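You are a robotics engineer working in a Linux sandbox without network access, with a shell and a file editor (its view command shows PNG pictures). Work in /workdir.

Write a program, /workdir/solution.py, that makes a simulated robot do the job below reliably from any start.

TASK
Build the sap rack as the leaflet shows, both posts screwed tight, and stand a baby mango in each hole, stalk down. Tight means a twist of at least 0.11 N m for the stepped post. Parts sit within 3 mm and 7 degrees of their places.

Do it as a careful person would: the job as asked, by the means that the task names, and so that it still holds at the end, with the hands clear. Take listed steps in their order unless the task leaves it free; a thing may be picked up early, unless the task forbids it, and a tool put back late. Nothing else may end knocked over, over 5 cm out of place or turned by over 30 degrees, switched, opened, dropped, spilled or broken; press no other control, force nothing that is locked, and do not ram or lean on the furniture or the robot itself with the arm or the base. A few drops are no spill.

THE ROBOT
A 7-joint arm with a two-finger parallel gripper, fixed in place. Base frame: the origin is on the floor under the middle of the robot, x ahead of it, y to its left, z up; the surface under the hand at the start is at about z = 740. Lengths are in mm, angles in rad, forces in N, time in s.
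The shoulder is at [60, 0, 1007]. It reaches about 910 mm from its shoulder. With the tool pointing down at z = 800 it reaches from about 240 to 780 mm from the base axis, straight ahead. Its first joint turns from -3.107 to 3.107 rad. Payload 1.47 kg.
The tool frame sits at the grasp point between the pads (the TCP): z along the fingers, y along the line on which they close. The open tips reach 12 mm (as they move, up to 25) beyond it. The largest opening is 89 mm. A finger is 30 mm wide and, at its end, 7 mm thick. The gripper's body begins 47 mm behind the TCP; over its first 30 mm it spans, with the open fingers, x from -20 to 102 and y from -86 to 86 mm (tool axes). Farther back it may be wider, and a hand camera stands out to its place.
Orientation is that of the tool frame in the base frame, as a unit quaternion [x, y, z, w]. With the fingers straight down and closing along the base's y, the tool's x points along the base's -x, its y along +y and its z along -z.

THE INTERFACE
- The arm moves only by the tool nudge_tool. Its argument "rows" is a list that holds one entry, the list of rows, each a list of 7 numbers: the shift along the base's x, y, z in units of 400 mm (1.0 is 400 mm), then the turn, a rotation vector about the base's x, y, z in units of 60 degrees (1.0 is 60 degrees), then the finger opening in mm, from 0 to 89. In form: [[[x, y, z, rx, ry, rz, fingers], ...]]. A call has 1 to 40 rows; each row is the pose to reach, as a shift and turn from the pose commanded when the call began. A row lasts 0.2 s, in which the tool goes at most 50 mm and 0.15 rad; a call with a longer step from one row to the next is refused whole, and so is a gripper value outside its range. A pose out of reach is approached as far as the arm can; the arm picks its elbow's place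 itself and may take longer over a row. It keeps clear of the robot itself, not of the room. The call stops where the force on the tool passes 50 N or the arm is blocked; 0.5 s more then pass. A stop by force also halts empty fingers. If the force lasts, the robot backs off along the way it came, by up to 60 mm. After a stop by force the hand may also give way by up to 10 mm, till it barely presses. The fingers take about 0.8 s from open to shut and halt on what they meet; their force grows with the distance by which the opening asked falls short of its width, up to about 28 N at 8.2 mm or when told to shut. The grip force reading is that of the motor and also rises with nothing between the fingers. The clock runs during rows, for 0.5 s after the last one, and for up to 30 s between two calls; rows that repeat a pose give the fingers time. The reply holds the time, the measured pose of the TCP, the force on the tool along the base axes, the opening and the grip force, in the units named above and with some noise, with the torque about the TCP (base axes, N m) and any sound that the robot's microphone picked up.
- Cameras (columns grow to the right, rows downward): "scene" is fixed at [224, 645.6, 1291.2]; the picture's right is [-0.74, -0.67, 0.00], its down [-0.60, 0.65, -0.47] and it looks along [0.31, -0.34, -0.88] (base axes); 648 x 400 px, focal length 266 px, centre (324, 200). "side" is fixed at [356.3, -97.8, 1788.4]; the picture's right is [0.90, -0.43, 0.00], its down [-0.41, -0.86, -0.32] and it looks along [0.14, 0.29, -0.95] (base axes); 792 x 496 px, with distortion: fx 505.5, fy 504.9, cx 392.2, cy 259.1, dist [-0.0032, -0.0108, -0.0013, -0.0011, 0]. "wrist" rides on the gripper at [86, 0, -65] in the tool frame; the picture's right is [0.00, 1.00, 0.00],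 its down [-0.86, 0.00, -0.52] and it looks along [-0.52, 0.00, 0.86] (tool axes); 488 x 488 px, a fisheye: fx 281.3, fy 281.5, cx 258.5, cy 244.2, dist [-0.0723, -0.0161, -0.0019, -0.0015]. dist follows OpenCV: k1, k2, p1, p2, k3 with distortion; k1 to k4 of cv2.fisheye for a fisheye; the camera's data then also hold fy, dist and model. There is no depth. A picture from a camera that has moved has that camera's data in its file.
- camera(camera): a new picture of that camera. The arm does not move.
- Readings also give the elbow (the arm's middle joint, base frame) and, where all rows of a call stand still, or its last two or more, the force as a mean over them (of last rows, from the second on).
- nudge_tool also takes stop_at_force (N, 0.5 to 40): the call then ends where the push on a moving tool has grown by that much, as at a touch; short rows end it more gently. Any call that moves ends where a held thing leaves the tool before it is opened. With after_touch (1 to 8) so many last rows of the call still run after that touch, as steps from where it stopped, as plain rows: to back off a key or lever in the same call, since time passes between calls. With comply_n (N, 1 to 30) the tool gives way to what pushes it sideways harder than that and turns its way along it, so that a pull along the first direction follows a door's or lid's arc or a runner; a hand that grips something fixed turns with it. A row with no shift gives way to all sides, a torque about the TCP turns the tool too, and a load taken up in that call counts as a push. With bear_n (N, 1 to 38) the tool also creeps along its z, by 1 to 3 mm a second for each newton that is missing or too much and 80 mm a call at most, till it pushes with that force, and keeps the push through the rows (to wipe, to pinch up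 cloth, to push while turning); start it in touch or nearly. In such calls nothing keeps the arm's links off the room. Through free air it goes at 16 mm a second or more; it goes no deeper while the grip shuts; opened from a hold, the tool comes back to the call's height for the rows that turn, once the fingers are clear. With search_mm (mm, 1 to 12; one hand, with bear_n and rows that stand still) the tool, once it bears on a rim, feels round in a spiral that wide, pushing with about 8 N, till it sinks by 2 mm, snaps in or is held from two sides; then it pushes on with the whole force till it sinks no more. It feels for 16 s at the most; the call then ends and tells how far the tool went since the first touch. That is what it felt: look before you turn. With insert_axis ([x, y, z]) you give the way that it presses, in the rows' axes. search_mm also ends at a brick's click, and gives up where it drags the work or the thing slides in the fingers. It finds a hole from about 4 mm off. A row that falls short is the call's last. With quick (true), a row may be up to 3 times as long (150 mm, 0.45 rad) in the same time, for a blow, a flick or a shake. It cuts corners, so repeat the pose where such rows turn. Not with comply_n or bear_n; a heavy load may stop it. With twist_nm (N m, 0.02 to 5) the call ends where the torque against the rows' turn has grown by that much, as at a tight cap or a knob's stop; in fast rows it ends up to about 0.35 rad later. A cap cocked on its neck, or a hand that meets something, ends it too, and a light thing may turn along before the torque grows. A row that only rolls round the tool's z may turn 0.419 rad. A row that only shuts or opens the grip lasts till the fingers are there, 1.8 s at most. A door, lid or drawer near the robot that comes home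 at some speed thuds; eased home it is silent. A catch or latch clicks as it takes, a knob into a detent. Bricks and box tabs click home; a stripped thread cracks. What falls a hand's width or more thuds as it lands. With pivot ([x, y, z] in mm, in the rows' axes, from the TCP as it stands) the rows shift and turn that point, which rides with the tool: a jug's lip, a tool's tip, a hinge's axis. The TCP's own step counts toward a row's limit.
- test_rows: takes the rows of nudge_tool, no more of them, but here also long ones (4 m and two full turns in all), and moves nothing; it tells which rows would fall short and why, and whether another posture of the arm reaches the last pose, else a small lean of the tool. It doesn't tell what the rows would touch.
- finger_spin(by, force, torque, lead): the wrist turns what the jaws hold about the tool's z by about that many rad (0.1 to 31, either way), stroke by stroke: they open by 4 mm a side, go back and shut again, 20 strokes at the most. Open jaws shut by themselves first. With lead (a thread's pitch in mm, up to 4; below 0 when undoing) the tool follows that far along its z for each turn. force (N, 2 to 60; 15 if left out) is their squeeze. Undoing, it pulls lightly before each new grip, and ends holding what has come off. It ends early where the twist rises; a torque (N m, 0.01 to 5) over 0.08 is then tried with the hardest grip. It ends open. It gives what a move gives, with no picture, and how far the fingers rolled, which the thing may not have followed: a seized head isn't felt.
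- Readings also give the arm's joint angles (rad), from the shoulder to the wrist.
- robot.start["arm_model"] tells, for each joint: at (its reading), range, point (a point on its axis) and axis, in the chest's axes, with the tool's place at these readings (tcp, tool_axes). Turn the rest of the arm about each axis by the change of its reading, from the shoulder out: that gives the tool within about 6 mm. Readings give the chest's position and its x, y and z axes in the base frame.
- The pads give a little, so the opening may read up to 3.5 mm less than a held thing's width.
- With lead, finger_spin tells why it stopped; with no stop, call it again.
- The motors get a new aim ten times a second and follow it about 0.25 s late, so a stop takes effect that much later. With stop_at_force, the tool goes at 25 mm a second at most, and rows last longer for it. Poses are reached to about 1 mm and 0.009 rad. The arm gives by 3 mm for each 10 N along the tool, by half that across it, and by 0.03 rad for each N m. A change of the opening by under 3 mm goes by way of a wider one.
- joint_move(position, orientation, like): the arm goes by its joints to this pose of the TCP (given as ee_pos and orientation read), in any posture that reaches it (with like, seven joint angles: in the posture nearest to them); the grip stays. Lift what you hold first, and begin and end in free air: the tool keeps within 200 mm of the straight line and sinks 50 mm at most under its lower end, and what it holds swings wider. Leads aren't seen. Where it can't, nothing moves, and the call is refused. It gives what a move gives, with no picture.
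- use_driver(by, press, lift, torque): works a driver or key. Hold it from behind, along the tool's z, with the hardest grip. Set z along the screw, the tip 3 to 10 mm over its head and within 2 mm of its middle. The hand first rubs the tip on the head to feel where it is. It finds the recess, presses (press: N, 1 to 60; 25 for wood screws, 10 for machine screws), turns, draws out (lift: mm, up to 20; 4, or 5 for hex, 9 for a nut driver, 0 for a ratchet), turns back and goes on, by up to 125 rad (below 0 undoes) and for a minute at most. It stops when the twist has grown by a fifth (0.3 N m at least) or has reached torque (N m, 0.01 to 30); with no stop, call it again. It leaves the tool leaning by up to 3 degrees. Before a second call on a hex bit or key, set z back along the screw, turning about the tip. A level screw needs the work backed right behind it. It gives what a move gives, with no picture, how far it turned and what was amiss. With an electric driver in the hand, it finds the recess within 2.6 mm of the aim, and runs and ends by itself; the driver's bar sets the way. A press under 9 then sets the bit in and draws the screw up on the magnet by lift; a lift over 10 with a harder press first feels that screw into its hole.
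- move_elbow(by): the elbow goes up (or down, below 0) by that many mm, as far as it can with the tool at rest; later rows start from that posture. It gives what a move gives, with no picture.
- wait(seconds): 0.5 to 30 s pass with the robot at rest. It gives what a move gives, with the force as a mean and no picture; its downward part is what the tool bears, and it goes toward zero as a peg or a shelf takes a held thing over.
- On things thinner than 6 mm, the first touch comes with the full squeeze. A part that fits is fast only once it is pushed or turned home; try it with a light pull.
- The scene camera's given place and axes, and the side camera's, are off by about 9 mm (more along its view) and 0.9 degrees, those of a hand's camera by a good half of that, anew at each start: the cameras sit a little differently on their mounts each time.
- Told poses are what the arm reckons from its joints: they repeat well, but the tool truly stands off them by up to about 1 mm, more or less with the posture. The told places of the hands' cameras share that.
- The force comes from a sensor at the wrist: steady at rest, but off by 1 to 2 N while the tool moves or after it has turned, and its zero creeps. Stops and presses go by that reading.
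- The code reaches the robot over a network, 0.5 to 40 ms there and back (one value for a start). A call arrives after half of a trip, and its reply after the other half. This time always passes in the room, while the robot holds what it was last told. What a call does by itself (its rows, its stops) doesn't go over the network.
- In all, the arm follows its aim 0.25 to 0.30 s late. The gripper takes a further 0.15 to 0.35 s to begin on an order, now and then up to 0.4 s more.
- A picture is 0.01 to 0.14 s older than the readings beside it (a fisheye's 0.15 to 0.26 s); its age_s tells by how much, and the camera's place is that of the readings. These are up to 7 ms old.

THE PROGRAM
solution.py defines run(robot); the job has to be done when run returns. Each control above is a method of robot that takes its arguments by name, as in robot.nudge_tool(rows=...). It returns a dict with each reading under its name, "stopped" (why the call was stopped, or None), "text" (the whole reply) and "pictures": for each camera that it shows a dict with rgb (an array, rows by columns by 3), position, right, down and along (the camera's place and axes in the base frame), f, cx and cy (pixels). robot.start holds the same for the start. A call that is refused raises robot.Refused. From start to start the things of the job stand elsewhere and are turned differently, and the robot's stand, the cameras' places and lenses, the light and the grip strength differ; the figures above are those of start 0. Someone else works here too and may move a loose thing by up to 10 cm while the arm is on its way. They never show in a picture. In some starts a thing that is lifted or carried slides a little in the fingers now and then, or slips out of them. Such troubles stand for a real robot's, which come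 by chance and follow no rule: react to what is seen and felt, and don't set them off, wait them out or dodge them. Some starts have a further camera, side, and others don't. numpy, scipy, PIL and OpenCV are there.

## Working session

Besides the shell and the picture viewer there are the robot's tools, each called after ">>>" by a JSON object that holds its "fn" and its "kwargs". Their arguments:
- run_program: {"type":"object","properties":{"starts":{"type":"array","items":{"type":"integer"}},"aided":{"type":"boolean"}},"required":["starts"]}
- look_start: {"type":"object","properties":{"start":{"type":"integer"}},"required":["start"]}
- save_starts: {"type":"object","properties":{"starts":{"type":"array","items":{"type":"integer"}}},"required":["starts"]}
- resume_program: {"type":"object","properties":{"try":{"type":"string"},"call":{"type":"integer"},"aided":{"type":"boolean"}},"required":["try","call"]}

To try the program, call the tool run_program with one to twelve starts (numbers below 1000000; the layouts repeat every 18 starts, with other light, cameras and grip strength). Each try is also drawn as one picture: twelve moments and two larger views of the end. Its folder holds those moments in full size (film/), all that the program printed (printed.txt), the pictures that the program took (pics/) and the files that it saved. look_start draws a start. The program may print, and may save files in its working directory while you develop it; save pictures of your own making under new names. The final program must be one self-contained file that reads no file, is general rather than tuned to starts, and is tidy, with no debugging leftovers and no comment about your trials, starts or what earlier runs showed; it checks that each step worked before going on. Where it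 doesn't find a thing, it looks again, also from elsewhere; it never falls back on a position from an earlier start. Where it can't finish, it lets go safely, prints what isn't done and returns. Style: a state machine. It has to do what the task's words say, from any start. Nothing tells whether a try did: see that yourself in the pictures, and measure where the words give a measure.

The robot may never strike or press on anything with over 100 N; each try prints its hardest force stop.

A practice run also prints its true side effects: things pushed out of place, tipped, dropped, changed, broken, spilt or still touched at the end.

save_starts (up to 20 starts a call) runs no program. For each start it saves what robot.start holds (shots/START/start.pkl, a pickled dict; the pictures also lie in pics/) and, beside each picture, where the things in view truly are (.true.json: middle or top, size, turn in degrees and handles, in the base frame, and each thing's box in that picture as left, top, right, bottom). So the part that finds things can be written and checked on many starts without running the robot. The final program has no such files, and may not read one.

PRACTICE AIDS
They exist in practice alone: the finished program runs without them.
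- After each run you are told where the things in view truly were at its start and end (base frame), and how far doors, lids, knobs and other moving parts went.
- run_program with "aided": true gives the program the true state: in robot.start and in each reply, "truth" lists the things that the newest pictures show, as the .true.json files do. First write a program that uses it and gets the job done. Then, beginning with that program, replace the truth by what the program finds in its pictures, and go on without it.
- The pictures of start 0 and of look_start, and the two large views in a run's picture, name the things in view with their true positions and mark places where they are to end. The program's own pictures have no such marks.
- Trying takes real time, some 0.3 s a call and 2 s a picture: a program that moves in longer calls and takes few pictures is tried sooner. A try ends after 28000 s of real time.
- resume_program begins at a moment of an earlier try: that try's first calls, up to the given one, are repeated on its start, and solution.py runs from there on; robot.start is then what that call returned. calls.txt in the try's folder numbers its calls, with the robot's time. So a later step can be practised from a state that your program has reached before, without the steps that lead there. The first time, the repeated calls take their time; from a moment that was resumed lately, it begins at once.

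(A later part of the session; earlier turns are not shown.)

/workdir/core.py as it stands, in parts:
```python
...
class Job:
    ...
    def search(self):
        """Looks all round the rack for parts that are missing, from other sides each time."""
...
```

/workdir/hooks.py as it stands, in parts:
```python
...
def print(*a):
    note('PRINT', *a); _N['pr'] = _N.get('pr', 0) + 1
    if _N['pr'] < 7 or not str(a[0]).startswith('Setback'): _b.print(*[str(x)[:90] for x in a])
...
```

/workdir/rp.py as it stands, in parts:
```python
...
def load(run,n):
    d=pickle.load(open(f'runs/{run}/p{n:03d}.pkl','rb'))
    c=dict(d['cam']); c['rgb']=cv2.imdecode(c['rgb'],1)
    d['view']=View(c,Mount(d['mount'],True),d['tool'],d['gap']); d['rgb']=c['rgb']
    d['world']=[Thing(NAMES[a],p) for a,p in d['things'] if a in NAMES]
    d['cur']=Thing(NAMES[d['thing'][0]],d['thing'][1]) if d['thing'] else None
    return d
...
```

```bash
cd /workdir && sed -n 330,560p src/h_job.py; cat hooks.py; cat lg.sh sm.sh
```

```text
                self.aim(view, visit.way)
                return self.set_down if self.goal.seat is None else {POST: self.screw, MANGO: self.stand}.get(thing.shape, self.slip_on)
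        raise Setback(f'the {thing.shape.name} cannot be brought to its place')

    def aim(self, view, way):
        """Sets the part right above its goal, going by the picture."""
        rack = self.site.rack
        on_rack = inverse(rack.pose) @ self.goal.pose
        if self.goal.seat is not None and self.thing.shape not in (REST, GUIDE):     # a rail hides the rack
            others = self.world.things + [self.thing]
            fit([rack], [view], [held_near(rack.pose, 0.3, 0.0005, 0.001, 0.2)], (3, 2), others)
            rack.likeness = likeness(rack, [view], others)
            self.rack_in_doubt = rack.likeness < 0.6 * self.SURE
            if self.rack_in_doubt:
                raise Setback('the rack is not seen under the hand')
        self.goal.pose = rack.pose @ on_rack
        self.expect(self.arm.move(shifted(self.goal.pose, way) @ self.hold, step=5))
        self.way_out = self.arm.pose

    # ------------------------------------------------------------ states: putting parts in

    def above_goal(self):
        return (self.arm.pose @ inverse(self.hold))[2, 3] - self.goal.pose[2, 3]

    def move_part(self, height, step, aside=(0, 0, 0), **options):
        """Brings the part to `height` above its goal."""
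        stopped = self.arm.move(shifted(self.goal.pose, height * UP + aside) @ self.hold, step, **options)
        if not self.grips():
            raise Setback(f'the {self.thing.shape.name} slipped out')
        return stopped

    def lower(self, free, end, aside=(0, 0, 0)):
        """Goes down to `free` mm above the goal, then slowly on to `end`. Tells whether the part touched."""
        return any(self.move_part(height, step, aside, stop_at_force=force)
                   for height, step, force in ((free + 10, 5, 4), (free, 5, 4), (end, 1.6, 2.5)))

    def feel_in(self, home, force):
        """Presses the part down, and while it stays over `home` mm high, tries again a little aside."""
        for radius, bearing in [(0, 0)] + list(itertools.product((1.8, 3.6), degrees(0, 180, 60, 240, 120, 300))):
            aside = radius * turn(bearing * UP) @ self.site.rack.pose[:3, 1]
            if self.above_goal() > home and radius:
                self.move_part(self.above_goal() + 5, 2, aside)
            if self.above_goal() > home:
                self.move_part(-4, 1.6, aside, stop_at_force=force)
        if self.above_goal() > home:
            raise Setback(f'the {self.thing.shape.name} does not go down to its place')

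    def let_go(self, opening):
        self.thing.pose = self.arm.pose @ inverse(self.hold)
        self.world.things.append(self.thing)
        self.hold = None
        self.arm.fingers(opening, rows=4)
        self.back_out()

    def set_down(self):
        """Rests the part where it is easier to take up again."""
        self.lower(8, -14)
        self.let_go(HANDLING[self.thing.shape].opening)
        return self.locate

    def screw(self):
        """Touches the tray's floor with the post to learn its height, then feels the post onto its stud."""
        beside = 32 * unit((self.site.rack.at - self.goal.seat[:3, 3]) * [1, 1, 0])
        if not self.lower(8, -12, beside):
            raise Setback('the post did not meet the tray')
        self.hold = inverse(shifted(self.arm.pose @ inverse(self.hold), -self.above_goal() * UP)) @ self.arm.pose
        self.move_part(24, 5, beside)
        self.lower(14, -3)
        self.feel_in(7, 6)
        return self.tighten

    def tighten(self):
        """Takes a centred grip on the post and screws it tight."""
        self.thing.pose = self.arm.pose @ inverse(self.hold)
        centred = hand_down(place(self.thing.pose, (0, 0, 70)), heading(-self.arm.pose[:3, 0]))
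        self.arm.fingers(32)
        self.arm.move(centred, step=3)
        self.hold = inverse(self.thing.pose) @ self.arm.pose
        self.way_out = shifted(centred, 60 * UP)
        tight = any('torque' in (self.arm.call('finger_spin', by=25, force=20, torque=0.2, lead=1.0) or '') for _ in range(4))
        self.let_go(HANDLING[POST].opening)
        if not tight:
            raise Setback('the post did not come tight')
        return self.check

    def slip_on(self):
        """Lowers a rail over the posts."""
        self.lower(Post.HEIGHT + 3 - self.thing.shape.seat, -4)
        self.feel_in(6, 5)
        self.let_go(HANDLING[self.thing.shape].release)
        return self.check

    def stand(self):
        """Lowers a mango into its hole as far as the fingers can go, and lets it slide home."""
        self.lower(25, 0)
        if self.above_goal() > 12:
            raise Setback('the mango met something on its way into the hole')
        self.let_go(self.arm.gap + 7)
        self.doubt_mangoes(within=np.inf)
        self.thing.pose = seated_mango(self.goal.seat, spin_in(self.goal.seat, self.thing))
        return self.check_mango

    def straighten(self):
        """Eases a leaning mango up in its hole, turns it upright and seats it again."""
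        seat = self.site.nearest_seat(self.thing)
        self.goal = Goal(seated_mango(seat, spin_in(seat, self.thing)), 0, seat)
        self.arm.shift(6 * UP, step=2)
        if self.grips():
            self.move_part(7, 2)
            self.move_part(5, 1)
            self.move_part(-2, 0.7, stop_at_force=1.2)
        self.way_out = shifted(self.arm.pose, 60 * UP)
        self.let_go(self.arm.gap + 10)
        self.doubt_mangoes(within=100)
        return self.check_mango

    def doubt_mangoes(self, within):
        """Has the mangoes near the last one looked at again in the end, as it may have jolted them."""
        for mango in self.world.of(MANGO):
            mango.inspected &= length(mango.at - self.thing.at) > within

    # ------------------------------------------------------------ states: checking and ending

    def in_place(self, thing):
        seat = self.site.nearest_seat(thing)
        offset, lean = local(seat, thing.at), angle_between(thing.axis, seat[:3, 2])
        return length(offset[:2]) < 2.3 and abs(offset[2]) < 3 and lean < np.radians(7.5 if thing.shape is MANGO else 5)

    def accept(self, thing):
        self.site.rack.riders.append(thing)
        self.follow_rack(self.views)
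        self.planner.whim = 0.0
        return self.choose

    def check(self):
        """Looks whether a post or a rail sits in its place, and where the rack is now."""
        thing, rack, others = self.thing, self.site.rack, self.world.things
        seat = inverse(rack.pose) @ self.site.nearest_seat(thing)
        self.arm.fingers(89, rows=1)
        self.views = self.look_at_rack()
        if thing.shape is not POST:
            self.follow_rack(self.views)
            fit([thing], self.views, [held_near(thing.pose, 5, 0.1, 0.3)], (8, 4, 2), others)
            thing.likeness = likeness(thing, self.views, others)
            if thing.likeness < self.SURE or not self.in_place(thing):
                raise Setback(f'the {thing.shape.name} does not sit right')
        thing.pose = rack.pose @ seat
        return self.accept(thing)

    def check_mango(self):
        """Looks whether a mango stands upright in its hole."""
        mango = self.thing
        self.arm.fingers(89, rows=1)
        self.views = self.look_at([mango.at + 15 * UP] * 2, 150)
        self.follow_rack(self.views)
        if settle_in_seat(mango, self.site.nearest_seat(mango), self.views, self.world.things) < self.SURE:
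            print('A mango is not seen in its hole.')
            self.world.things.remove(mango)
            return self.find_dropped
        if not self.in_place(mango) and mango.straightenings < 5:
            mango.straightenings += 1
            self.plan = self.site.by_the_top(mango, self.arm.joints)
            if self.plan:
                return self.grasp
        mango.inspected = True
        return self.accept(mango)

    def inspect(self):
        """Has a last look at each mango, and lifts the hand clear."""
        rack = self.site.rack
        doubted = [rider for rider in rack.riders if rider.shape is MANGO and not rider.inspected]
        if doubted:
            self.thing = min(doubted, key=lambda mango: length(mango.at - self.arm.pose[:3, 3]))
            rack.riders.remove(self.thing)
            return self.check_mango
        self.arm.shift(60 * UP)
        askew = sum(not self.in_place(thing) for thing in rack.riders)
        print(f'The sap rack is built and filled, but {askew} mango(es) still lean.' if askew else 'The sap rack is built and filled.')
        return None

    def recover(self):
        """Gets the hand clear after a setback, and takes the work up again."""
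        if self.thing:
            self.thing.setbacks += 1
        if self.hold is not None and not self.grips():
            self.thing.pose, self.hold = self.arm.pose @ inverse(self.hold), None
            self.arm.fingers(self.arm.gap)
            self.back_out()
            return self.find_dropped
        self.back_out()
        if self.hold is not None:
            return self.put_back if self.rack_in_doubt or self.thing.setbacks % 3 == 0 else self.carry
        return self.choose if self.arm.mount.known else self.survey

    def put_back(self):
        """Returns the part in the hand to where it was taken from."""
        pick = self.plan.pick
        self.travel(pick)
        self.way_out = pick.hover
        self.arm.move(self.taken_at, step=4, stop_at_force=3)
        self.let_go(self.plan.opening)
        return self.choose

    def find_dropped(self):
        """Looks for a lost part round the place below where it was last."""
        shape, spot = self.thing.shape, np.array([*self.thing.at[:2], TABLE + 30])
        self.arm.fingers(89, rows=1)
        self.views = self.look_at([spot] * 3, 240)
        self.follow_rack(self.views)
        return self.take_stock(self.views, spot, shape.size + 260, (shape,), self.SURE)

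    def give_up(self):
        """Puts down what is held, gets the hand clear and tells what is left to do."""
        missing = [shape.name for shape, _ in self.site.open_seats()] if self.site else ['everything']
        print('Not done. Still to be put in place:', ', '.join(missing))
        if self.hold is not None and self.grips():
            self.back_out()
            self.put_back()
        return None


def run(robot):
    Job(robot).run()


# ================================================================ development hooks
import time as _time, pickle as _pickle, builtins as _b, traceback as _tb
np.set_printoptions(precision=1, suppress=True, linewidth=200)
_f = open('log.txt', 'a'); _N = {'calls': 0, 'pics': 0, 'truth': [], 'job': None}
def note(*a): _b.print(*a, file=_f, flush=True)
def print(*a):
    note('PRINT', *a); _N['pr'] = _N.get('pr', 0) + 1
    if _N['pr'] < 7 or not str(a[0]).startswith('Setback'): _b.print(*[str(x)[:90] for x in a])
def _tr(thing):
    c = {REST: (0, 0, 9), GUIDE: (0, 0, 9), TRAY: (0, 0, 8), POST: (0, 0, 51), LEAFLET: (0, 96.5, 132.5)}.get(thing.shape, (0, 0, 0))
    c = place(thing.pose, c); name = {LEAFLET: 'sap rack leaflet'}.get(thing.shape, thing.shape.name)
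    k = 2 if thing.shape in (POST, MANGO) else 0; d = thing.pose[:3, k] * (-1 if thing.shape is MANGO else 1)
    s = f'{name[-6:]} {c} y{np.degrees(heading(d)):.1f} e{np.degrees(np.arcsin(d[2])):.1f} lk{thing.likeness:.2f}'
    T = [t for t in _N['truth'] if t['name'] == name]
    if T:
        t = min(T, key=lambda t: length(t['centre'] - c))
        s += f" | err {c - t['centre']} true y{t['yaw']:.0f} t{t['tilt']}"
    return s
class _Robot:
    def __init__(s, r): s.r, s.start, s.Refused = r, r.start, r.Refused
    def __getattr__(s, name):
        def f(**k):
            _N['calls'] += 1; o = {a: b for a, b in k.items() if a not in ('rows', 'like', 'position', 'orientation', 'camera', 'seconds')}
            try: r = getattr(s.r, name)(**k)
            except s.Refused as e: note(f'  #{_N["calls"]} {name} REFUSED', e, k if name == 'joint_move' else ''); raise
            if r.get('truth'): _N['truth'] = r['truth']
            if name == 'camera':
                _N['pics'] += 1; j = _N['job']; c = dict(r['pictures']['wrist']); c['rgb'] = cv2.imencode('.png', c['rgb'])[1]
                _pickle.dump(dict(cam=c, tool=j.arm.pose, gap=j.arm.gap, mount=j.arm.mount.correction, truth=r.get('truth'), hold=j.hold, thing=j.thing and (j.thing.shape.name, j.thing.pose),
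                    things=[(t.shape.name, t.pose) for t in j.world.things]), open(f'p{_N["pics"]:03d}.pkl', 'wb'))
                note(f'  #{_N["calls"]} pic {_N["pics"]}')
            elif name != 'wait':
                x = {a: b for a, b in r.items() if a not in _KEYS and not a.startswith('stopped')}
                like = f' dq{np.abs(np.array(k["like"]) - r["joint angles"]).max():.2f} J{np.array(r["joint angles"])}' if name == 'joint_move' else ''
                note(f'  #{_N["calls"]} {name[:6]} t{r["time"]:.0f} {np.array(r["ee_pos"])} F{np.array(r.get("mean force", r["contact_force"]))} g{r["finger_gap"]}/{r["gripper_force"]}{like}', o or '', r['stopped'] or '', x or '')
            return r
        return f
_KEYS = ['stopped', 'text', 'time', 'ee_pos', 'orientation', 'contact_force', 'wrist_torque', 'finger_gap', 'gripper_force', 'joint angles', 'elbow', 'chest position', 'chest axes', 'pictures', 'truth', 'mean force', "joints allow a turn about the tool's z of"]
def _wrap(name):
    f = getattr(Job, name)
    def g(self, *a, **k):
        t0 = _time.process_time()
        if name not in ('see_in_hand', 'aim'): note(f'== {name} after #{_N["calls"]}')
        if name in ('choose', 'recover', 'carry', 'locate', 'check_mango') and self.site: _save(self, name)
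        try: return f(self, *a, **k)
        finally:
            if name in ('calibrate', 'map_out', 'search', 'find_dropped'):
                note('   mount', self.arm.mount.correction[:3, 3], np.degrees(turn_between(pose(), self.arm.mount.correction)))
                for t in self.world.things:
                    if t.shape.name != 'slab' or t.shape is SHIRTS: note('   ', _tr(t))
            elif name in ('locate', 'see_in_hand', 'check', 'check_mango', 'grasp', 'straighten'):
                note(f'   >{name}', _tr(self.thing))
                if name == 'locate' and self.plan: note(f'   plan cost {self.plan.cost:.1f} slant {np.degrees(np.arccos(np.clip(-self.plan.hold[2, 2], -1, 1))):.0f} roll {np.degrees(np.arcsin(self.plan.pick.tool[2, 1])):.0f} cam {self.plan.hold[2, 0] < 0} pull {self.plan.pull}')
                if name == 'see_in_hand' and self.hold is not None: X = inverse(self.hold); note('   inhand', X[:3, 3], np.degrees(turn_between(inverse(self.plan.hold), X)))
                if name[:5] == 'check': note('   >rack', _tr(self.site.rack), 'local', local(self.site.rack.pose, self.thing.at), np.degrees(self.thing.axis[:2]))
            elif name == 'aim': note('   goal', self.goal.pose[:3, 3], _tr(self.site.rack))
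            if _time.process_time() - t0 > 8: note(f'   cpu {_time.process_time() - t0:.0f}s')
    setattr(Job, name, g)
for _n in 'survey calibrate map_out search choose locate grasp haul see_in_hand carry aim set_down screw tighten slip_on stand check check_mango inspect recover give_up straighten put_back find_rack find_dropped'.split():
    if hasattr(Job, _n): _wrap(_n)
_SH = {'rest': REST, 'guide': GUIDE, 'tray': TRAY, 'post': POST, 'mango': MANGO, 'leaflet': LEAFLET, 'board': BOARD, 'shirts': SHIRTS}
def _save(j, state):
    import os
    fn = f's_{_N["calls"]:04d}.pkl'
    if os.path.exists(fn): return
    things = list(j.world.things); extra = [t for t in (j.thing, j.site.board) if t is not None and t not in things]; al = things + extra
    def key(sh): return next((k for k, v in _SH.items() if v is sh), None) or (*sh.half, sh.height)
    p = j.plan
    _pickle.dump(dict(time=j.arm.reading['time'], ee=j.arm.reading['ee_pos'], state=state, calls=_N['calls'], pics=_N['pics'], mount=j.arm.mount.correction, opening=j.arm.opening, n=len(things),
        things=[(key(t.shape), {k: v for k, v in vars(t).items() if k not in ('shape', 'riders')}) for t in al], rack=al.index(j.site.rack), board=al.index(j.site.board),
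        riders=[al.index(t) for t in j.site.rack.riders], thing=al.index(j.thing) if j.thing else None, camera=j.arm.camera,
        plan=p and (vars(p.pick), p.hold, p.opening, p.cost, p.pull), plain={k: v for k, v in vars(j).items() if v is None or isinstance(v, (int, float, np.ndarray))}), open(fn, 'wb'))
def _load(j, start):
    import glob
    for fn in sorted(glob.glob('/workdir/runs/*/s_*.pkl'))[::-1]:
        d = _pickle.load(open(fn, 'rb'))
        if abs(d['time'] - start['time']) < 0.3 and length(np.subtract(d['ee'], start['ee_pos'])) < 1: break
    else: raise RuntimeError('no snapshot')
    note('RESUMED', fn); al = []
    for k, v in d['things']:
        t = Thing(_SH[k] if isinstance(k, str) else Slab(*k[:3]), v['pose']); vars(t).update(v); al.append(t)
    vars(j).update({k: v for k, v in d['plain'].items() if k in vars(j)}); j.setbacks = 0
    j.world.things = al[:d['n']]; j.site = Site(j.planner, al[d['rack']]); j.site.board = al[d['board']]; j.site.rack.riders = [al[k] for k in d['riders']]
    j.thing = None if d['thing'] is None else al[d['thing']]
    if d['plan']: j.plan = Transfer(j.thing, Visit(**d['plan'][0]), *d['plan'][1:])
    j.arm.mount.correction, j.arm.mount.known, j.arm.opening, j.arm.camera = d['mount'], True, d['opening'], d['camera']
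    _N['calls'], _N['pics'] = d['calls'], d['pics']
    real = j.survey
    def first(): j.survey = real; return globals().get('experiment', lambda j, s: s)(j, getattr(j, d['state']))
    j.survey = first
def run(robot):
    _N['truth'] = robot.start.get('truth') or []
    Job.MOST_SETBACKS = 8
    r = _Robot(robot)
    if robot.start['time'] > 0.5:
        import glob
        r.start = dict(robot.start); r.start['pictures'] = _pickle.load(open('/workdir/shots/0/start.pkl', 'rb'))['pictures']
    j = _N['job'] = Job(r)
    try:
        if robot.start['time'] > 0.5: _load(j, robot.start)
        j.run()
    except Exception: note(_tb.format_exc()); _b.print('CRASH', _tb.format_exc()[-400:])
    note('END', _N['calls'], 'calls', _N['pics'], 'pics', j.setbacks, 'setbacks', f'cpu {_time.process_time():.0f}')
#!/bin/bash
# lg.sh run from to : condensed log
f=$(ls -d /workdir/runs/$1*|head -1)/log.txt
sed -n "${2:-1},${3:-9999}p" $f | grep -v ' pic [0-9]*$x' | sed -e "s/the force on the tool changed by as much as was asked; the commanded pose now lies on the row's line, as far along as the tool got/FSTOP/; s/; the commanded pose is now the measured one//; s/{'stop_at_force': \([0-9.]*\)}/sf\1/; s/{'by': 25, 'force': 20, 'torque': 0.2, 'lead': 1.0}//; s/  */ /g" | cut -c1-${W:-200}
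#!/bin/bash
# summary of runs: states sequence + checks
for d in /workdir/runs/$1*; do f=$d/log.txt; echo "--- $(basename $d): $(tail -1 $f)"
grep -n '^==\|PRINT' $f | sed 's/ after #[0-9]*//; s/== //; s/PRINT Setback//' | grep -v ':choose\|:grasp\|:carry\|:survey\|:calibrate\|:recover' | cut -c1-70| sed 's/check_mango/cm/; s/locate/L/; s/straighten/STR/' | tr '\n' ' '; echo
[ -n "$2" ] && grep -A1 '>check_mango' $f | grep -v '^--' | sed 's/.*lk\(....\) | err \(.*\) true y.* t\(.*\)/\1 \2 t\3/' | paste - - | sed 's/\t.*local/ local/; s/  */ /g'
done
```

```bash
cd /workdir && ls runs | tail -30; ls runs/026_start586237 | head -20; cat runs/026_start586237/printed.txt | head -60; ls runs/026_start586237/film
```

```text
024_start31
024_start34
024_start40
024_start42
024_start46
024_start50
025_start1001
025_start108
025_start1128
025_start1256
025_start1383
025_start1510
025_start235
025_start362
025_start489
025_start619
025_start746
025_start873
026_start140898
026_start160293
026_start302698
026_start532042
026_start558884
026_start586237
026_start673258
026_start76238
026_start770436
026_start899474
026_start902778
026_start948191
calls.txt
film
film.png
log.txt
p001.pkl
p002.pkl
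p003.pkl
p004.pkl
p005.pkl
p006.pkl
p007.pkl
p008.pkl
p009.pkl
p010.pkl
p011.pkl
p012.pkl
p013.pkl
p014.pkl
p015.pkl
p016.pkl
Setback: the stepped post may have been moved.
Setback: the baby mango slipped out.
The sap rack is built and filled.
00_0s.png
01_26s.png
02_71s.png
03_93s.png
04_119s.png
05_234s.png
06_312s.png
07_472s.png
08_586s.png
09_721s.png
10_938s.png
11_1115s.png
```

```bash
cd /workdir && ./sm.sh 026 ; cat t41.py
```

```text
--- 026_start140898: END 573 calls 117 pics 1 setbacks cpu 94
29:map_out 45:L 75:screw 84:tighten 91:check 100:L 129:screw 137:tighten 144:check 153:L 182:slip_on 188:check 197:L 227:slip_on 233:check 242:L 274:stand 280:cm 290:L 322:stand 328:cm 338:L 367:stand 373:cm 383:L 413:stand 419:cm 437:STR 445:cm 454:L 492:set_down 498:L 530:stand 536:cm 554:STR 562:cm 571:inspect 572:cm 581:inspect 582:cm 599:STR 607:cm 616:inspect 617:cm 626:inspect 627:cm 644:STR 650:: the baby mango slipped out. 654:find_dropped 676:cm 685:inspect 686:cm 696:inspect 698:PRINT The sap rack is built and filled. 
--- 026_start160293: END 586 calls 121 pics 2 setbacks cpu 99
28:map_out 44:L 73:screw 81:tighten 88:check 97:L 126:screw 139:tighten 146:check 155:L 184:slip_on 190:check 199:L 218:: a move ended early (stopped in row 6: the held thing left the to 221:find_dropped 243:L 273:slip_on 279:check 288:L 320:stand 326:cm 338:L 369:stand 375:cm 384:L 416:stand 422:cm 431:L 468:stand 474:cm 492:STR 500:cm 509:L 540:set_down 546:L 585:stand 591:cm 600:inspect 601:cm 610:inspect 611:cm 628:STR 632:: the baby mango slipped out. 636:find_dropped 658:cm 667:inspect 668:cm 677:inspect 678:cm 695:STR 703:cm 712:inspect 713:cm 722:inspect 724:PRINT The sap rack is built and filled. 
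--- 026_start302698: END 607 calls 122 pics 0 setbacks cpu 103
31:map_out 47:L 76:screw 84:tighten 91:check 100:L 133:screw 141:tighten 147:check 156:L 185:slip_on 191:check 200:L 230:slip_on 236:check 245:L 277:stand 283:cm 301:STR 309:cm 318:L 353:stand 359:cm 369:L 401:stand 407:cm 425:STR 433:cm 442:L 477:set_down 483:L 517:stand 523:cm 540:STR 548:cm 557:L 577:haul 583:L 600:haul 606:L 636:stand 642:cm 660:STR 668:cm 677:inspect 678:cm 687:inspect 688:cm 697:inspect 698:cm 707:inspect 708:cm 717:inspect 719:PRINT The sap rack is built and filled. 
--- 026_start532042: END 658 calls 136 pics 2 setbacks cpu 114
31:map_out 45:search 74:L 89:: the stepped post may have been moved. 93:L 128:set_down 134:L 163:screw 171:tighten 177:check 186:L 218:set_down 224:L 254:set_down 260:L 289:screw 298:tighten 305:check 314:L 343:slip_on 349:check 358:L 388:slip_on 394:check 403:L 437:stand 443:cm 453:L 486:stand 492:cm 510:STR 518:cm 527:L 558:stand 564:cm 581:STR 585:: the baby mango slipped out. 589:find_dropped 611:cm 628:STR 636:cm 645:L 676:stand 682:cm 692:L 722:stand 728:cm 746:STR 754:cm 763:inspect 764:cm 773:inspect 774:cm 783:inspect 784:cm 793:inspect 794:cm 803:inspect 805:PRINT The sap rack is built and filled. 
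--- 026_start558884: END 576 calls 115 pics 1 setbacks cpu 99
29:map_out 45:L 75:screw 88:tighten 95:check 104:L 118:: the stepped post may have been moved. 122:L 157:set_down 163:L 194:screw 207:tighten 214:check 223:L 252:slip_on 258:check 267:L 297:slip_on 303:check 312:L 345:stand 351:cm 369:STR 377:cm 386:L 418:stand 424:cm 433:L 463:stand 469:cm 478:L 509:stand 515:cm 524:L 559:set_down 565:L 602:stand 608:cm 617:inspect 618:cm 627:inspect 628:cm 645:STR 653:cm 662:inspect 663:cm 672:inspect 673:cm 682:inspect 683:cm 692:inspect 694:PRINT The sap rack is built and filled. 
--- 026_start586237: END 650 calls 131 pics 2 setbacks cpu 100
31:map_out 47:L 80:screw 93:tighten 100:check 109:L 126:: the stepped post may have been moved. 130:L 164:set_down 170:L 199:screw 212:tighten 218:check 227:L 256:slip_on 262:check 271:L 301:slip_on 307:check 316:L 350:stand 356:cm 374:STR 382:cm 391:L 424:stand 430:cm 447:STR 455:cm 472:STR 480:cm 489:L 521:stand 527:cm 537:L 567:stand 573:cm 583:L 614:stand 620:cm 637:STR 641:: the baby mango slipped out. 645:find_dropped 667:cm 677:inspect 678:cm 695:STR 703:cm 712:inspect 713:cm 722:inspect 723:cm 732:inspect 733:cm 742:inspect 743:cm 760:STR 768:cm 777:inspect 778:cm 787:inspect 789:PRINT The sap rack is built and filled. 
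--- 026_start673258: END 738 calls 147 pics 1 setbacks cpu 118
29:map_out 45:L 75:screw 88:tighten 95:check 104:L 136:set_down 142:L 172:set_down 178:L 207:screw 220:tighten 227:check 236:L 276:slip_on 282:check 291:L 321:slip_on 328:check 337:L 369:stand 375:cm 385:L 418:stand 424:cm 434:L 463:stand 469:cm 486:STR 490:: the baby mango slipped out. 494:find_dropped 516:cm 525:L 559:stand 565:cm 582:STR 590:cm 599:L 636:set_down 642:L 673:stand 679:cm 696:STR 704:cm 713:inspect 714:cm 731:STR 739:cm 748:inspect 749:cm 758:inspect 759:cm 777:STR 785:cm 803:STR 811:cm 820:inspect 821:cm 838:STR 846:cm 855:inspect 856:cm 865:inspect 866:cm 875:inspect 876:cm 885:inspect 887:PRINT The sap rack is built and filled. 
--- 026_start76238: END 724 calls 148 pics 4 setbacks cpu 123
28:map_out 44:L 77:set_down 83:L 112:screw 120:tighten 126:check 136:L 167:set_down 173:L 202:screw 210:tighten 217:check 226:L 242:: a move ended early (stopped in row 24: the force on the tool cha 246:L 262:: a move ended early (stopped in row 25: the force on the tool cha 266:L 282:: a move ended early (stopped in row 24: the force on the tool cha 286:L 315:slip_on 321:check 330:L 360:slip_on 366:check 375:L 406:stand 412:cm 429:STR 437:cm 446:L 479:stand 485:cm 502:STR 510:cm 519:L 552:stand 558:cm 576:STR 584:cm 593:L 624:stand 630:cm 647:STR 655:cm 664:L 696:: the rack is not seen under the hand. 698:put_back 705:find_rack 711:L 744:set_down 750:L 783:stand 789:cm 807:STR 815:cm 824:inspect 825:cm 834:inspect 835:cm 844:inspect 845:cm 854:inspect 855:cm 864:inspect 866:PRINT The sap rack is built and filled. 
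--- 026_start770436: END 569 calls 116 pics 0 setbacks cpu 96
29:map_out 45:L 74:screw 82:tighten 89:check 98:L 132:set_down 138:L 167:screw 175:tighten 181:check 190:L 219:slip_on 226:check 235:L 265:slip_on 271:check 280:L 317:stand 323:cm 341:STR 349:cm 358:L 392:stand 398:cm 408:L 439:stand 445:cm 463:STR 471:cm 480:L 514:stand 520:cm 529:L 564:set_down 570:L 600:stand 606:cm 623:STR 631:cm 640:inspect 641:cm 650:inspect 651:cm 660:inspect 661:cm 670:inspect 671:cm 680:inspect 682:PRINT The sap rack is built and filled. 
--- 026_start899474: END 621 calls 125 pics 0 setbacks cpu 94
29:map_out 45:L 77:screw 90:tighten 97:check 106:L 137:set_down 143:L 177:set_down 183:L 212:screw 220:tighten 227:check 236:L 265:slip_on 271:check 280:L 310:slip_on 316:check 325:L 357:stand 363:cm 381:STR 386:cm 403:STR 411:cm 420:L 451:stand 457:cm 466:L 502:stand 508:cm 526:STR 534:cm 543:L 575:stand 581:cm 598:STR 606:cm 615:L 647:set_down 653:L 685:stand 691:cm 700:inspect 701:cm 710:inspect 711:cm 720:inspect 721:cm 730:inspect 731:cm 740:inspect 742:PRINT The sap rack is built and filled. 
--- 026_start902778: END 629 calls 122 pics 1 setbacks cpu 124
29:map_out 45:L 74:screw 87:tighten 94:check 103:L 136:screw 149:tighten 156:check 165:L 194:slip_on 200:check 209:L 240:slip_on 246:check 255:L 287:stand 293:cm 303:L 336:stand 342:cm 361:STR 369:cm 378:L 410:stand 416:cm 426:L 449:haul 455:L 489:stand 495:cm 504:L 524:: the fingers missed the baby mango. 528:L 547:haul 553:L 571:haul 577:L 589:L 621:stand 627:cm 644:STR 652:cm 661:inspect 662:cm 671:inspect 672:cm 681:inspect 682:cm 691:inspect 692:cm 709:STR 717:cm 726:inspect 727:cm 736:inspect 738:PRINT The sap rack is built and filled. 
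--- 026_start948191: END 563 calls 117 pics 0 setbacks cpu 99
31:map_out 45:search 73:L 103:screw 111:tighten 118:check 127:L 162:screw 171:tighten 178:check 187:L 216:slip_on 222:check 231:L 261:slip_on 267:check 276:L 307:stand 313:cm 331:STR 339:cm 348:L 380:stand 386:cm 396:L 431:stand 437:cm 446:L 479:stand 485:cm 495:L 527:set_down 533:L 563:stand 569:cm 586:STR 594:cm 603:inspect 604:cm 613:inspect 614:cm 631:STR 639:cm 648:inspect 649:cm 658:inspect 659:cm 668:inspect 669:cm 678:inspect 680:PRINT The sap rack is built and filled. 
import re,glob,sys
rows=[]
for pre in sys.argv[1:]:
  for f in sorted(glob.glob('runs/'+pre+'*/log.txt')):
    L=open(f).read().split('\n')
    g=lambda l:tuple(map(float,re.search(r' g([\d.]+)/([\d.]+)',l).groups()))
    z=lambda l:float(re.findall(r'-?[\d.]+',l[l.index('['):l.index(']')])[2])
    for i,l in enumerate(L):
        if l.startswith('== straighten'):
            a=[m for m in L[i-8:i] if 'nudge' in m]; b=[]
            for m in L[i+1:]:
                if 'nudge' not in m: break
                b.append(m)
            n=sum('stop_at' not in m for m in a[-3:][next((k for k in range(len(a[-3:])-1,-1,-1) if 'stop_at' in a[-3:][k]),0):])
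            rows.append((g(a[-1])[1],f"{f[5:20]} z{z(a[-1]):.0f} n{n} g{g(a[-1])} -> "+' '.join('%.1f/%.1f'%g(m) for m in b[:4])))
for r in sorted(rows): print(r[1])
```

```bash
cd /workdir && W=230 ./lg.sh 026_start76238 226 316 | grep -v ' pic '
```

```text
== locate after #183
 #184 nudge_ t434 [ 448.1 -304.1 910.5] F[ 0.5 0.1 -0.4] g88.4/0.0 
 #185 joint_ t435 [ 421.4 -215.7 940.8] F[ 0.8 0.4 -0.6] g88.4/0.0 dq0.02 J[-0.5 0.1 -0. 2. 0. 1.4 -0. ] 
 #188 joint_ t438 [ 421.4 -141.1 940.6] F[ 0.4 -0.2 -0.8] g88.4/0.2 dq0.09 J[-0.4 -0.1 0.1 2.2 -0.2 1.3 -0.7] 
 >locate t rail [ 357. -178.5 763.6] y92.1 e-0.2 lk0.97
 plan cost 6.5 slant 0 roll -0 cam True pull None
== grasp after #190
 #191 nudge_ t441 [ 421.5 -141.5 940.7] F[ 0.7 0.1 -0.9] g75.7/0.2 
 #192 joint_ t443 [ 355.9 -140.9 896.2] F[ 0.2 0.1 -0.6] g75.7/0.0 dq0.01 J[-0.4 -0.4 -0. 2.6 -0. 0.9 -2.1] 
 #195 nudge_ t447 [ 356.5 -140.7 840.2] F[ 0. -0.1 -0.1] g75.7/0.0 sf5 
 #198 nudge_ t454 [ 355.9 -140.9 774. ] F[-0.6 0.2 0.6] g75.7/0.0 sf5 stopped in row 24: FSTOP 
 >grasp t rail [ 357.3 -178.9 764. ] y92.0 e-0.1 lk0.81
PRINT Setback: a move ended early (stopped in row 24: FSTOP).
== recover after #198
 #199 nudge_ t457 [ 356.2 -140.4 896.2] F[-0.3 0.3 0. ] g75.7/0.1 
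== choose after #199
== locate after #199
 #200 nudge_ t458 [ 356.2 -140.4 896.2] F[-0.2 0.4 -0.1] g88.4/0.1 
 #201 joint_ t460 [ 356.8 -163.8 954.5] F[ 0.3 0.3 -0.1] g88.4/0.0 dq0.06 J[-0.4 -0.4 -0.1 2.5 -0. 1.1 -2. ] 
 #204 joint_ t464 [ 421.3 -215.7 940.5] F[ 0.3 0.3 -0.1] g88.4/0.1 dq0.04 J[-0.6 0.1 0. 2. -0. 1.4 -0. ] 
 >locate t rail [ 357.4 -179. 764.1] y92.0 e-0.1 lk0.98
 plan cost 9.0 slant 0 roll 0 cam False pull None
== grasp after #206
 #207 nudge_ t467 [ 421.2 -215.4 940.5] F[ 0.6 0.4 -0.1] g75.7/0.0 
 #208 joint_ t469 [ 356.1 -140.7 897.8] F[0.2 0. 0.4] g75.7/0.2 dq0.00 J[-0.4 -0.4 0. 2.6 0. 0.9 1.1] 
 #211 nudge_ t473 [ 356. -141. 841.] F[0.1 0. 0.4] g75.7/0.1 sf5 
 #214 nudge_ t480 [ 356.6 -140.7 774.1] F[ 0.4 -0.2 -0.3] g75.7/0.1 sf5 stopped in row 25: FSTOP 
 >grasp t rail [ 357.4 -178.7 764. ] y92.0 e-0.2 lk0.97
PRINT Setback: a move ended early (stopped in row 25: FSTOP).
== recover after #214
 #215 nudge_ t483 [ 355.9 -140.9 896.8] F[ 0. -0.1 -0.4] g75.7/0.0 
== choose after #215
== locate after #215
 #216 nudge_ t484 [ 356. -141. 896.7] F[ 0. -0.1 -0.4] g88.4/0.1 
 #217 joint_ t486 [ 365.1 -192.1 953.9] F[-0.2 0.1 -0.2] g88.4/0.0 dq0.01 J[-0.5 -0.4 -0. 2.4 -0. 1.1 0.5] 
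 #220 joint_ t489 [ 420.5 -141.5 941. ] F[ 0.6 0. -0.5] g88.4/0.1 dq0.01 J[-0.3 -0.1 0. 2.2 -0.2 1.3 -0.7] 
 >locate t rail [ 357.2 -178.6 763.8] y92.0 e-0.1 lk0.98
 plan cost 12.0 slant 0 roll 0 cam False pull None
== grasp after #222
 #223 nudge_ t492 [ 420.6 -141.5 941. ] F[ 0.7 -0.1 -0.4] g75.7/0.0 
 #224 joint_ t495 [354.2 -88.7 896.4] F[-0.3 -0.1 -0.4] g75.7/0.0 dq0.02 J[-0.3 -0.5 0. 2.7 0. 0.9 1.2] 
 #227 nudge_ t499 [354.4 -88.3 840.6] F[-0.2 -0.4 -0.1] g75.7/0.1 sf5 
 #230 nudge_ t506 [354.3 -88.4 774. ] F[-0.6 0.3 1.7] g75.7/0.3 sf5 stopped in row 24: FSTOP 
 >grasp t rail [ 357.3 -178.4 763.8] y92.0 e-0.1 lk0.99
PRINT Setback: a move ended early (stopped in row 24: FSTOP).
== recover after #230
 #231 nudge_ t509 [354.6 -89.3 896.8] F[ 0.3 0.1 -0.4] g75.7/0.0 
== choose after #231
== locate after #231
 #232 nudge_ t510 [354. -88.2 896.9] F[ 0.2 -0. -0.1] g88.4/0.1 
 #233 joint_ t512 [ 357.5 -194.3 954.6] F[0. 0. 0.4] g88.4/0.1 dq0.01 J[-0.6 -0.4 -0. 2.4 -0. 1.1 1. ] 
 #236 joint_ t515 [ 430.7 -178.5 940.1] F[ 0.6 -0.2 -0.1] g88.4/0.0 dq0.04 J[-0.4 0.1 -0. 2. -0.1 1.3 -0.3] 
 >locate t rail [ 357.4 -178.6 764.2] y92.0 e-0.1 lk0.98
 plan cost 15.1 slant 0 roll -0 cam False pull None
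== grasp after #238
 #239 nudge_ t518 [ 431.2 -178.1 940.2] F[ 0.6 0.1 -0.2] g75.7/0.0 
 #240 joint_ t520 [ 354.9 -140.7 905.4] F[0.1 0. 0. ] g75.7/0.0 dq0.03 J[-0.5 -0.4 0. 2.6 0. 0.9 1.1] 
 #243 nudge_ t525 [ 354.9 -140. 848.8] F[-0.1 -0.2 -0.1] g75.7/0.1 sf5 
 #246 nudge_ t531 [ 356.2 -141.2 778.9] F[-0.1 0.1 0. ] g75.7/0.0 sf5 
 #247 nudge_ t533 [ 356.2 -141.1 779. ] F[-0.3 0.1 0.3] g55.9/23.9 
 #248 nudge_ t535 [ 357. -140.9 793.4] F[ 0. -0.2 -1.1] g55.9/24.0 sf4.5 
 #249 nudge_ t538 [ 354.3 -140.1 905.4] F[ 0.4 -0.1 -1.1] g55.9/23.8 
 >grasp t rail [ 357.4 -178.5 764. ] y92.0 e-0.1 lk0.99
== carry after #249
 >see_in_hand t rail [ 355.9 -178. 887.9] y92.0 e0.3 lk0.98
 inhand [38. -0.1 26.1] [-0.1 -0.3 0.1]
 #252 joint_ t543 [ 459.9 -198.6 909. ] F[-0.2 -0.5 -1. ] g55.9/23.5 dq0.11 J[-0.4 -0. -0.1 2.2 -0. 0.9 -2. ] 
 >see_in_hand t rail [ 459.9 -160.6 892.2] y-90.0 e0.2 lk0.88
 inhand [38.1 0. 25.8] [-0.2 -0.5 0. ]
 #255 nudge_ t545 [ 460.1 -199. 908.4] F[ 0.2 -0.1 -1.4] g55.9/24.1 
 goal [ 460.1 -160.5 772.7] p tray [ 460.2 -160.5 754.7] y-90.1 e0.0 lk0.89
== slip_on after #255
 #256 nudge_ t547 [ 459.8 -198.7 890.7] F[ 0.2 0. -0.6] g55.9/24.3 sf4 
```

```bash
cd /workdir && ls shots/0 shots/0/pics; python3 -c "
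import json
d=json.load(open('shots/0/pics/000_side.true.json'))
print(json.dumps(d)[:1500])"; ls runs | wc -l; ls runs | cut -c1-3 | uniq -c
```

```text
shots/0:
pics
start.pkl

shots/0/pics:
000_scene.json
000_scene.png
000_scene.true.json
000_side.json
000_side.png
000_side.true.json
000_wrist.json
000_wrist.png
000_wrist.true.json
{"time_s": 0.0, "things": [{"name": "rest rail", "centre": [428.0, 202.0, 765.0], "size": [448.0, 56.0, 18.0], "yaw": -45.0, "tilt": 0, "foot_top_z": [756.0, 774.0], "box": [264, 241, 470, 335]}, {"name": "guide rail", "centre": [601.0, 375.0, 765.0], "size": [448.0, 78.0, 18.0], "yaw": -45.0, "tilt": 0, "foot_top_z": [756.0, 774.0], "box": [307, 145, 505, 235]}, {"name": "baby mango", "centre": [353.0, 604.0, 771.0], "size": [110.0, 54.0, 49.0], "yaw": -37.0, "tilt": 6, "foot_top_z": [741.0, 801.0], "box": [242, 134, 289, 159]}, {"name": "baby mango", "centre": [233.0, 555.0, 771.0], "size": [110.0, 54.0, 49.0], "yaw": 50.0, "tilt": 6, "foot_top_z": [741.0, 801.0], "box": [222, 162, 240, 204]}, {"name": "baby mango", "centre": [201.0, 432.0, 771.0], "size": [110.0, 54.0, 49.0], "yaw": 127.0, "tilt": 6, "foot_top_z": [741.0, 801.0], "box": [204, 215, 252, 249]}, {"name": "baby mango", "centre": [824.0, 121.0, 771.0], "size": [110.0, 54.0, 49.0], "yaw": 140.0, "tilt": 6, "foot_top_z": [741.0, 801.0], "box": [523, 226, 574, 256]}, {"name": "baby mango", "centre": [686.0, -25.0, 771.0], "size": [110.0, 54.0, 49.0], "yaw": -57.0, "tilt": 6, "foot_top_z": [741.0, 801.0], "box": [500, 314, 552, 350]}, {"name": "stepped post", "centre": [460.0, 656.0, 791.0], "size": [32.0, 32.0, 102.0], "yaw": 76.0, "tilt": 0, "foot_top_z": [740.0, 842.0], "box": [292, 92, 310, 125]}, {"name": "stepped post", "centre": [734.0, 109.0, 799.0], "size": [32.0, 32.0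, 102.0], "yaw": -45.0, "tilt": 0, "fo
64
      1 002
      1 003
      1 004
      1 005
      1 006
      1 007
      1 008
      1 009
      6 010
      1 011
      1 012
      1 013
      1 014
      1 015
      1 016
      2 017
      1 018
      2 019
      4 020
      1 021
      1 022
      1 023
      8 024
     12 025
     12 026
```

```bash
cd /workdir && cat > t42.py <<'E'
# things found away from the layout's true start places
import json,glob,re,sys,numpy as np
def truth(l):
    T=[]
    for f in glob.glob(f'shots/{l}/pics/*.true.json'):
        for t in json.load(open(f))['things']:
            if not any(t['name']==u['name'] and t['centre']==u['centre'] for u in T): T.append(t)
    return T
for pre in sys.argv[1:]:
  for f in sorted(glob.glob('runs/'+pre+'*/log.txt')):
    s=int(re.search(r'start(\d+)',f).group(1)); T=truth(s%18); out=[]; st=None; seen=set()
    for i,l in enumerate(open(f)):
        if l.startswith('=='): st=l.split()[1]
        m=re.match(r'\s+(>locate|>grasp)?\s*(t rail|e rail|d post|mango|p tray|eaflet) \[([^\]]*)\]',l)
        if m and (st in('map_out','locate') ):
            p=np.array(list(map(float,m.group(3).split())))
            c=[t for t in T if t['name'].endswith(m.group(2))]
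            if not c: continue
            d=min(np.linalg.norm(p[:2]-t['centre'][:2]) for t in c)
            if d>8: out.append(f"{i}:{st[:3]} {m.group(2)} {p.round()} d{d:.0f}")
    print(f[5:22], s%18, ' | '.join(out))
E
python3 t42.py 020 024 025 026
```

```text
020_start10/log.t 10 492:loc mango [552.  29. 770.] d18
020_start3/log.tx 3 660:loc mango [465. 151. 771.] d27
020_start4/log.tx 4 182:loc d post [-196.  -11.  763.] d797 | 261:loc d post [ 462. -169.  762.] d445 | 304:loc d post [ 462. -170.  763.] d444 | 347:loc d post [ 462. -170.  762.] d445
020_start6/log.tx 6 
024_start23/log.t 5 143:loc d post [460.   2. 802.] d350 | 528:loc mango [ 455. -276.  769.] d90
024_start26/log.t 8 89:loc d post [ 460. -251.  801.] d354 | 243:loc d post [400. 360. 758.] d18 | 253:loc d post [ 461. -271.  873.] d335 | 263:loc d post [ 468. -283.  804.] d321 | 287:loc d post [ 467. -283.  805.] d321 | 310:loc d post [ 465. -283.  804.] d322 | 333:loc d post [ 465. -283.  805.] d322 | 356:loc d post [ 464. -283.  805.] d322
024_start31/log.t 13 226:loc d post [433. 369. 802.] d389
024_start34/log.t 16 105:loc d post [502. 219. 803.] d289
024_start40/log.t 4 142:loc d post [ 460. -171.  764.] d443 | 182:loc d post [ 459. -251.  803.] d366 | 615:loc mango [460. 199. 770.] d28
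024_start42/log.t 6 468:loc mango [848. 183. 770.] d104 | 599:loc mango [358. 661. 766.] d110 | 609:loc mango [418. 747. 764.] d23
024_start46/log.t 10 41:map mango [277. 797. 774.] d8 | 457:loc mango [561.  32. 770.] d21 | 527:loc mango [210. 719. 770.] d111
024_start50/log.t 14 
025_start1001/log 11 
025_start108/log. 0 143:loc d post [573. 219. 802.] d195 | 537:loc mango [183. 466. 770.] d39
025_start1128/log 12 559:loc mango [147. 573. 770.] d40 | 643:loc mango [149. 574. 770.] d40 | 729:loc mango [152. 576. 770.] d40
025_start1256/log 14 148:loc d post [466. 328. 764.] d367 | 184:loc d post [411. 383. 802.] d437 | 632:loc mango [150. 501. 769.] d38
025_start1383/log 15 
025_start1510/log 16 106:loc d post [440. 282. 802.] d344 | 206:loc d post [446. 275. 764.] d338 | 242:loc d post [502. 221. 803.] d289
025_start235/log. 1 408:loc mango [185. 393. 770.] d36 | 541:loc mango [183. 393. 770.] d37 | 685:loc mango [255. 466. 770.] d29
025_start362/log. 2 160:loc d post [544. 247. 804.] d434
025_start489/log. 3 491:loc mango [364. 150. 770.] d41
025_start619/log. 7 584:loc mango [184. 466. 771.] d38 | 656:loc mango [186. 467. 770.] d38 | 744:loc mango [188. 472. 770.] d43
025_start746/log. 8 88:loc d post [ 459. -251.  802.] d354 | 177:loc d post [ 460. -250.  803.] d355 | 726:loc mango [460. 198. 770.] d29
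025_start873/log. 9 169:loc d post [271. 452. 802.] d366 | 559:loc mango [516.  63. 769.] d19
026_start140898/l 12 503:loc mango [150. 573. 770.] d39
026_start160293/l 3 551:loc mango [463. 151. 770.] d27
026_start302698/l 10 488:loc mango [553.  29. 770.] d19 | 588:loc mango [278. 731. 762.] d73 | 611:loc mango [245. 625. 771.] d153
026_start532042/l 16 139:loc d post [438. 281. 802.] d346 | 229:loc d post [444. 275. 763.] d340 | 265:loc d post [501. 218. 802.] d290
026_start558884/l 2 170:loc d post [544. 248. 803.] d433 | 570:loc mango [222. 434. 770.] d41
026_start586237/l 13 175:loc d post [378. 415. 802.] d375
026_start673258/l 4 147:loc d post [ 461. -171.  764.] d443 | 183:loc d post [ 458. -253.  802.] d364 | 647:loc mango [462. 198. 770.] d29
026_start76238/lo 8 88:loc d post [ 460. -254.  801.] d352 | 178:loc d post [ 461. -162.  804.] d441 | 755:loc mango [463. 198. 769.] d30
026_start770436/l 0 143:loc d post [574. 219. 802.] d195 | 575:loc mango [184. 466. 770.] d38
026_start899474/l 14 148:loc d post [460. 322. 763.] d364 | 188:loc d post [407. 384. 802.] d437 | 658:loc mango [149. 501. 770.] d38
026_start902778/l 6 464:loc mango [803. 206. 770.] d109 | 558:loc mango [410. 755. 763.] d12 | 585:loc mango [418. 639. 772.] d124 | 595:loc mango [420. 630. 771.] d133
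026_start948191/l 5 538:loc mango [ 461. -269.  769.] d94
```

```bash
cd /workdir && grep -h '^   goal' runs/02[456]*/log.txt | sed 's/.*lk\(....\).*/\1/' | sort | head -30 | tr '\n' ' '; echo; for k in 't rail' 'e rail' 'd post' 'mango'; do echo -n "$k: "; grep -h ">grasp *$k" runs/02[456]*/log.txt | sed 's/.*lk\(....\).*/\1/' | sort | head -24 | tr '\n' ' '; echo; done; cat rp.py
```

```text
0.06 0.40 0.47 0.53 0.57 0.59 0.60 0.61 0.63 0.64 0.65 0.65 0.66 0.66 0.67 0.67 0.67 0.68 0.68 0.70 0.70 0.71 0.71 0.71 0.71 0.72 0.72 0.73 0.73 0.73 
t rail: 0.81 0.81 0.82 0.82 0.84 0.85 0.85 0.88 0.88 0.89 0.89 0.91 0.92 0.93 0.93 0.95 0.95 0.95 0.96 0.96 0.96 0.96 0.96 0.96 
e rail: 0.98 0.98 0.98 0.99 0.99 0.99 0.99 0.99 0.99 0.99 0.99 0.99 1.00 1.00 1.00 1.00 1.00 1.00 1.00 1.00 1.00 1.00 1.00 1.00 
d post: 0.15 0.16 0.18 0.20 0.22 0.24 0.31 0.33 0.37 0.38 0.42 0.43 0.45 0.48 0.55 0.64 0.73 0.75 0.76 0.77 0.80 0.82 0.82 0.82 
mango: 0.66 0.70 0.71 0.79 0.79 0.79 0.79 0.80 0.80 0.80 0.80 0.80 0.80 0.80 0.80 0.80 0.81 0.81 0.81 0.81 0.81 0.82 0.82 0.82 
"""replay helpers for pNNN.pkl files"""
import pickle, sys
from core import *
np.set_printoptions(precision=1, suppress=True, linewidth=200)
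NAMES={s.name:s for s in (REST,GUIDE,TRAY,POST,MANGO,LEAFLET)}
def load(run,n):
    d=pickle.load(open(f'runs/{run}/p{n:03d}.pkl','rb'))
    c=dict(d['cam']); c['rgb']=cv2.imdecode(c['rgb'],1)
    d['view']=View(c,Mount(d['mount'],True),d['tool'],d['gap']); d['rgb']=c['rgb']
    d['world']=[Thing(NAMES[a],p) for a,p in d['things'] if a in NAMES]
    d['cur']=Thing(NAMES[d['thing'][0]],d['thing'][1]) if d['thing'] else None
    return d
def draw(d,things=None,z=2,others=(),crop=None,edges=False):
    im=cv2.resize(d['rgb'],None,fx=z,fy=z,interpolation=cv2.INTER_CUBIC); v=d['view']
    for t in (d['world'] if things is None else things):
        o=visible_outline(t,v,others)
        if len(o[0]):
            for u in v.project(place(t.pose,o[0])): cv2.circle(im,tuple(int(x) for x in np.round((u+.5)*z-.5)),1,(255,0,0),-1)
    if crop is not None:
        c=((v.project(crop[0])+.5)*z).astype(int); r=crop[1]
        im=cv2.copyMakeBorder(im,r,r,r,r,cv2.BORDER_CONSTANT); c=np.clip(c,0,488*z); im=im[c[1]:c[1]+2*r,c[0]:c[0]+2*r]
    return im
def show(ims,cols=2,name='a'):
    while len(ims)%cols: ims.append(np.zeros_like(ims[0]))
    cv2.imwrite(f'v/{name}.png',np.vstack([np.hstack(ims[i:i+cols]) for i in range(0,len(ims),cols)])[...,::-1])
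def truth_of(d,name,near):
    T=[t for t in d['truth'] if t['name']==name]
    return min(T,key=lambda t:length(np.array(t['centre'])-near))
def edges(d,t,z=2,reach=7,others=(),crop=None):
    im=cv2.resize(np.clip(255*(d['rgb']/255.)**0.7*(0.7+0.3*d['view'].open[...,None]),0,255).astype(np.uint8),None,fx=z,fy=z,interpolation=cv2.INTER_CUBIC); v=d['view']
    o=visible_outline(t,v,others)
    if len(o[0])>3:
        m=match_edges(t,v,o,reach); uv=v.project(m.points); n=unit(v.project(m.points+0.1*o[1]@t.pose[:3,:3].T)-uv)
        for u,k,off,s in zip(uv,n,m.offset,m.strength):
            f=lambda p:tuple(int(x) for x in np.round((p+.5)*z-.5))
            cv2.circle(im,f(u),1,(255,0,0),-1)
            if s>0.06: cv2.circle(im,f(u+k*off),1,(0,255,255),-1)
    if crop is not None:
        c=((v.project(crop[0])+.5)*z).astype(int); r=crop[1]
        im=cv2.copyMakeBorder(im,r,r,r,r,cv2.BORDER_CONSTANT); c=np.clip(c,0,488*z); im=im[c[1]:c[1]+2*r,c[0]:c[0]+2*r]
    return im
def inhand_pics(run):
    import glob
    out=[]
    for f in sorted(glob.glob(f'runs/{run}/p*.pkl')):
        d=pickle.load(open(f,'rb'))
        if d['hold'] is not None: out.append((int(f[-7:-4]),d['thing'][0]))
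    return out
```

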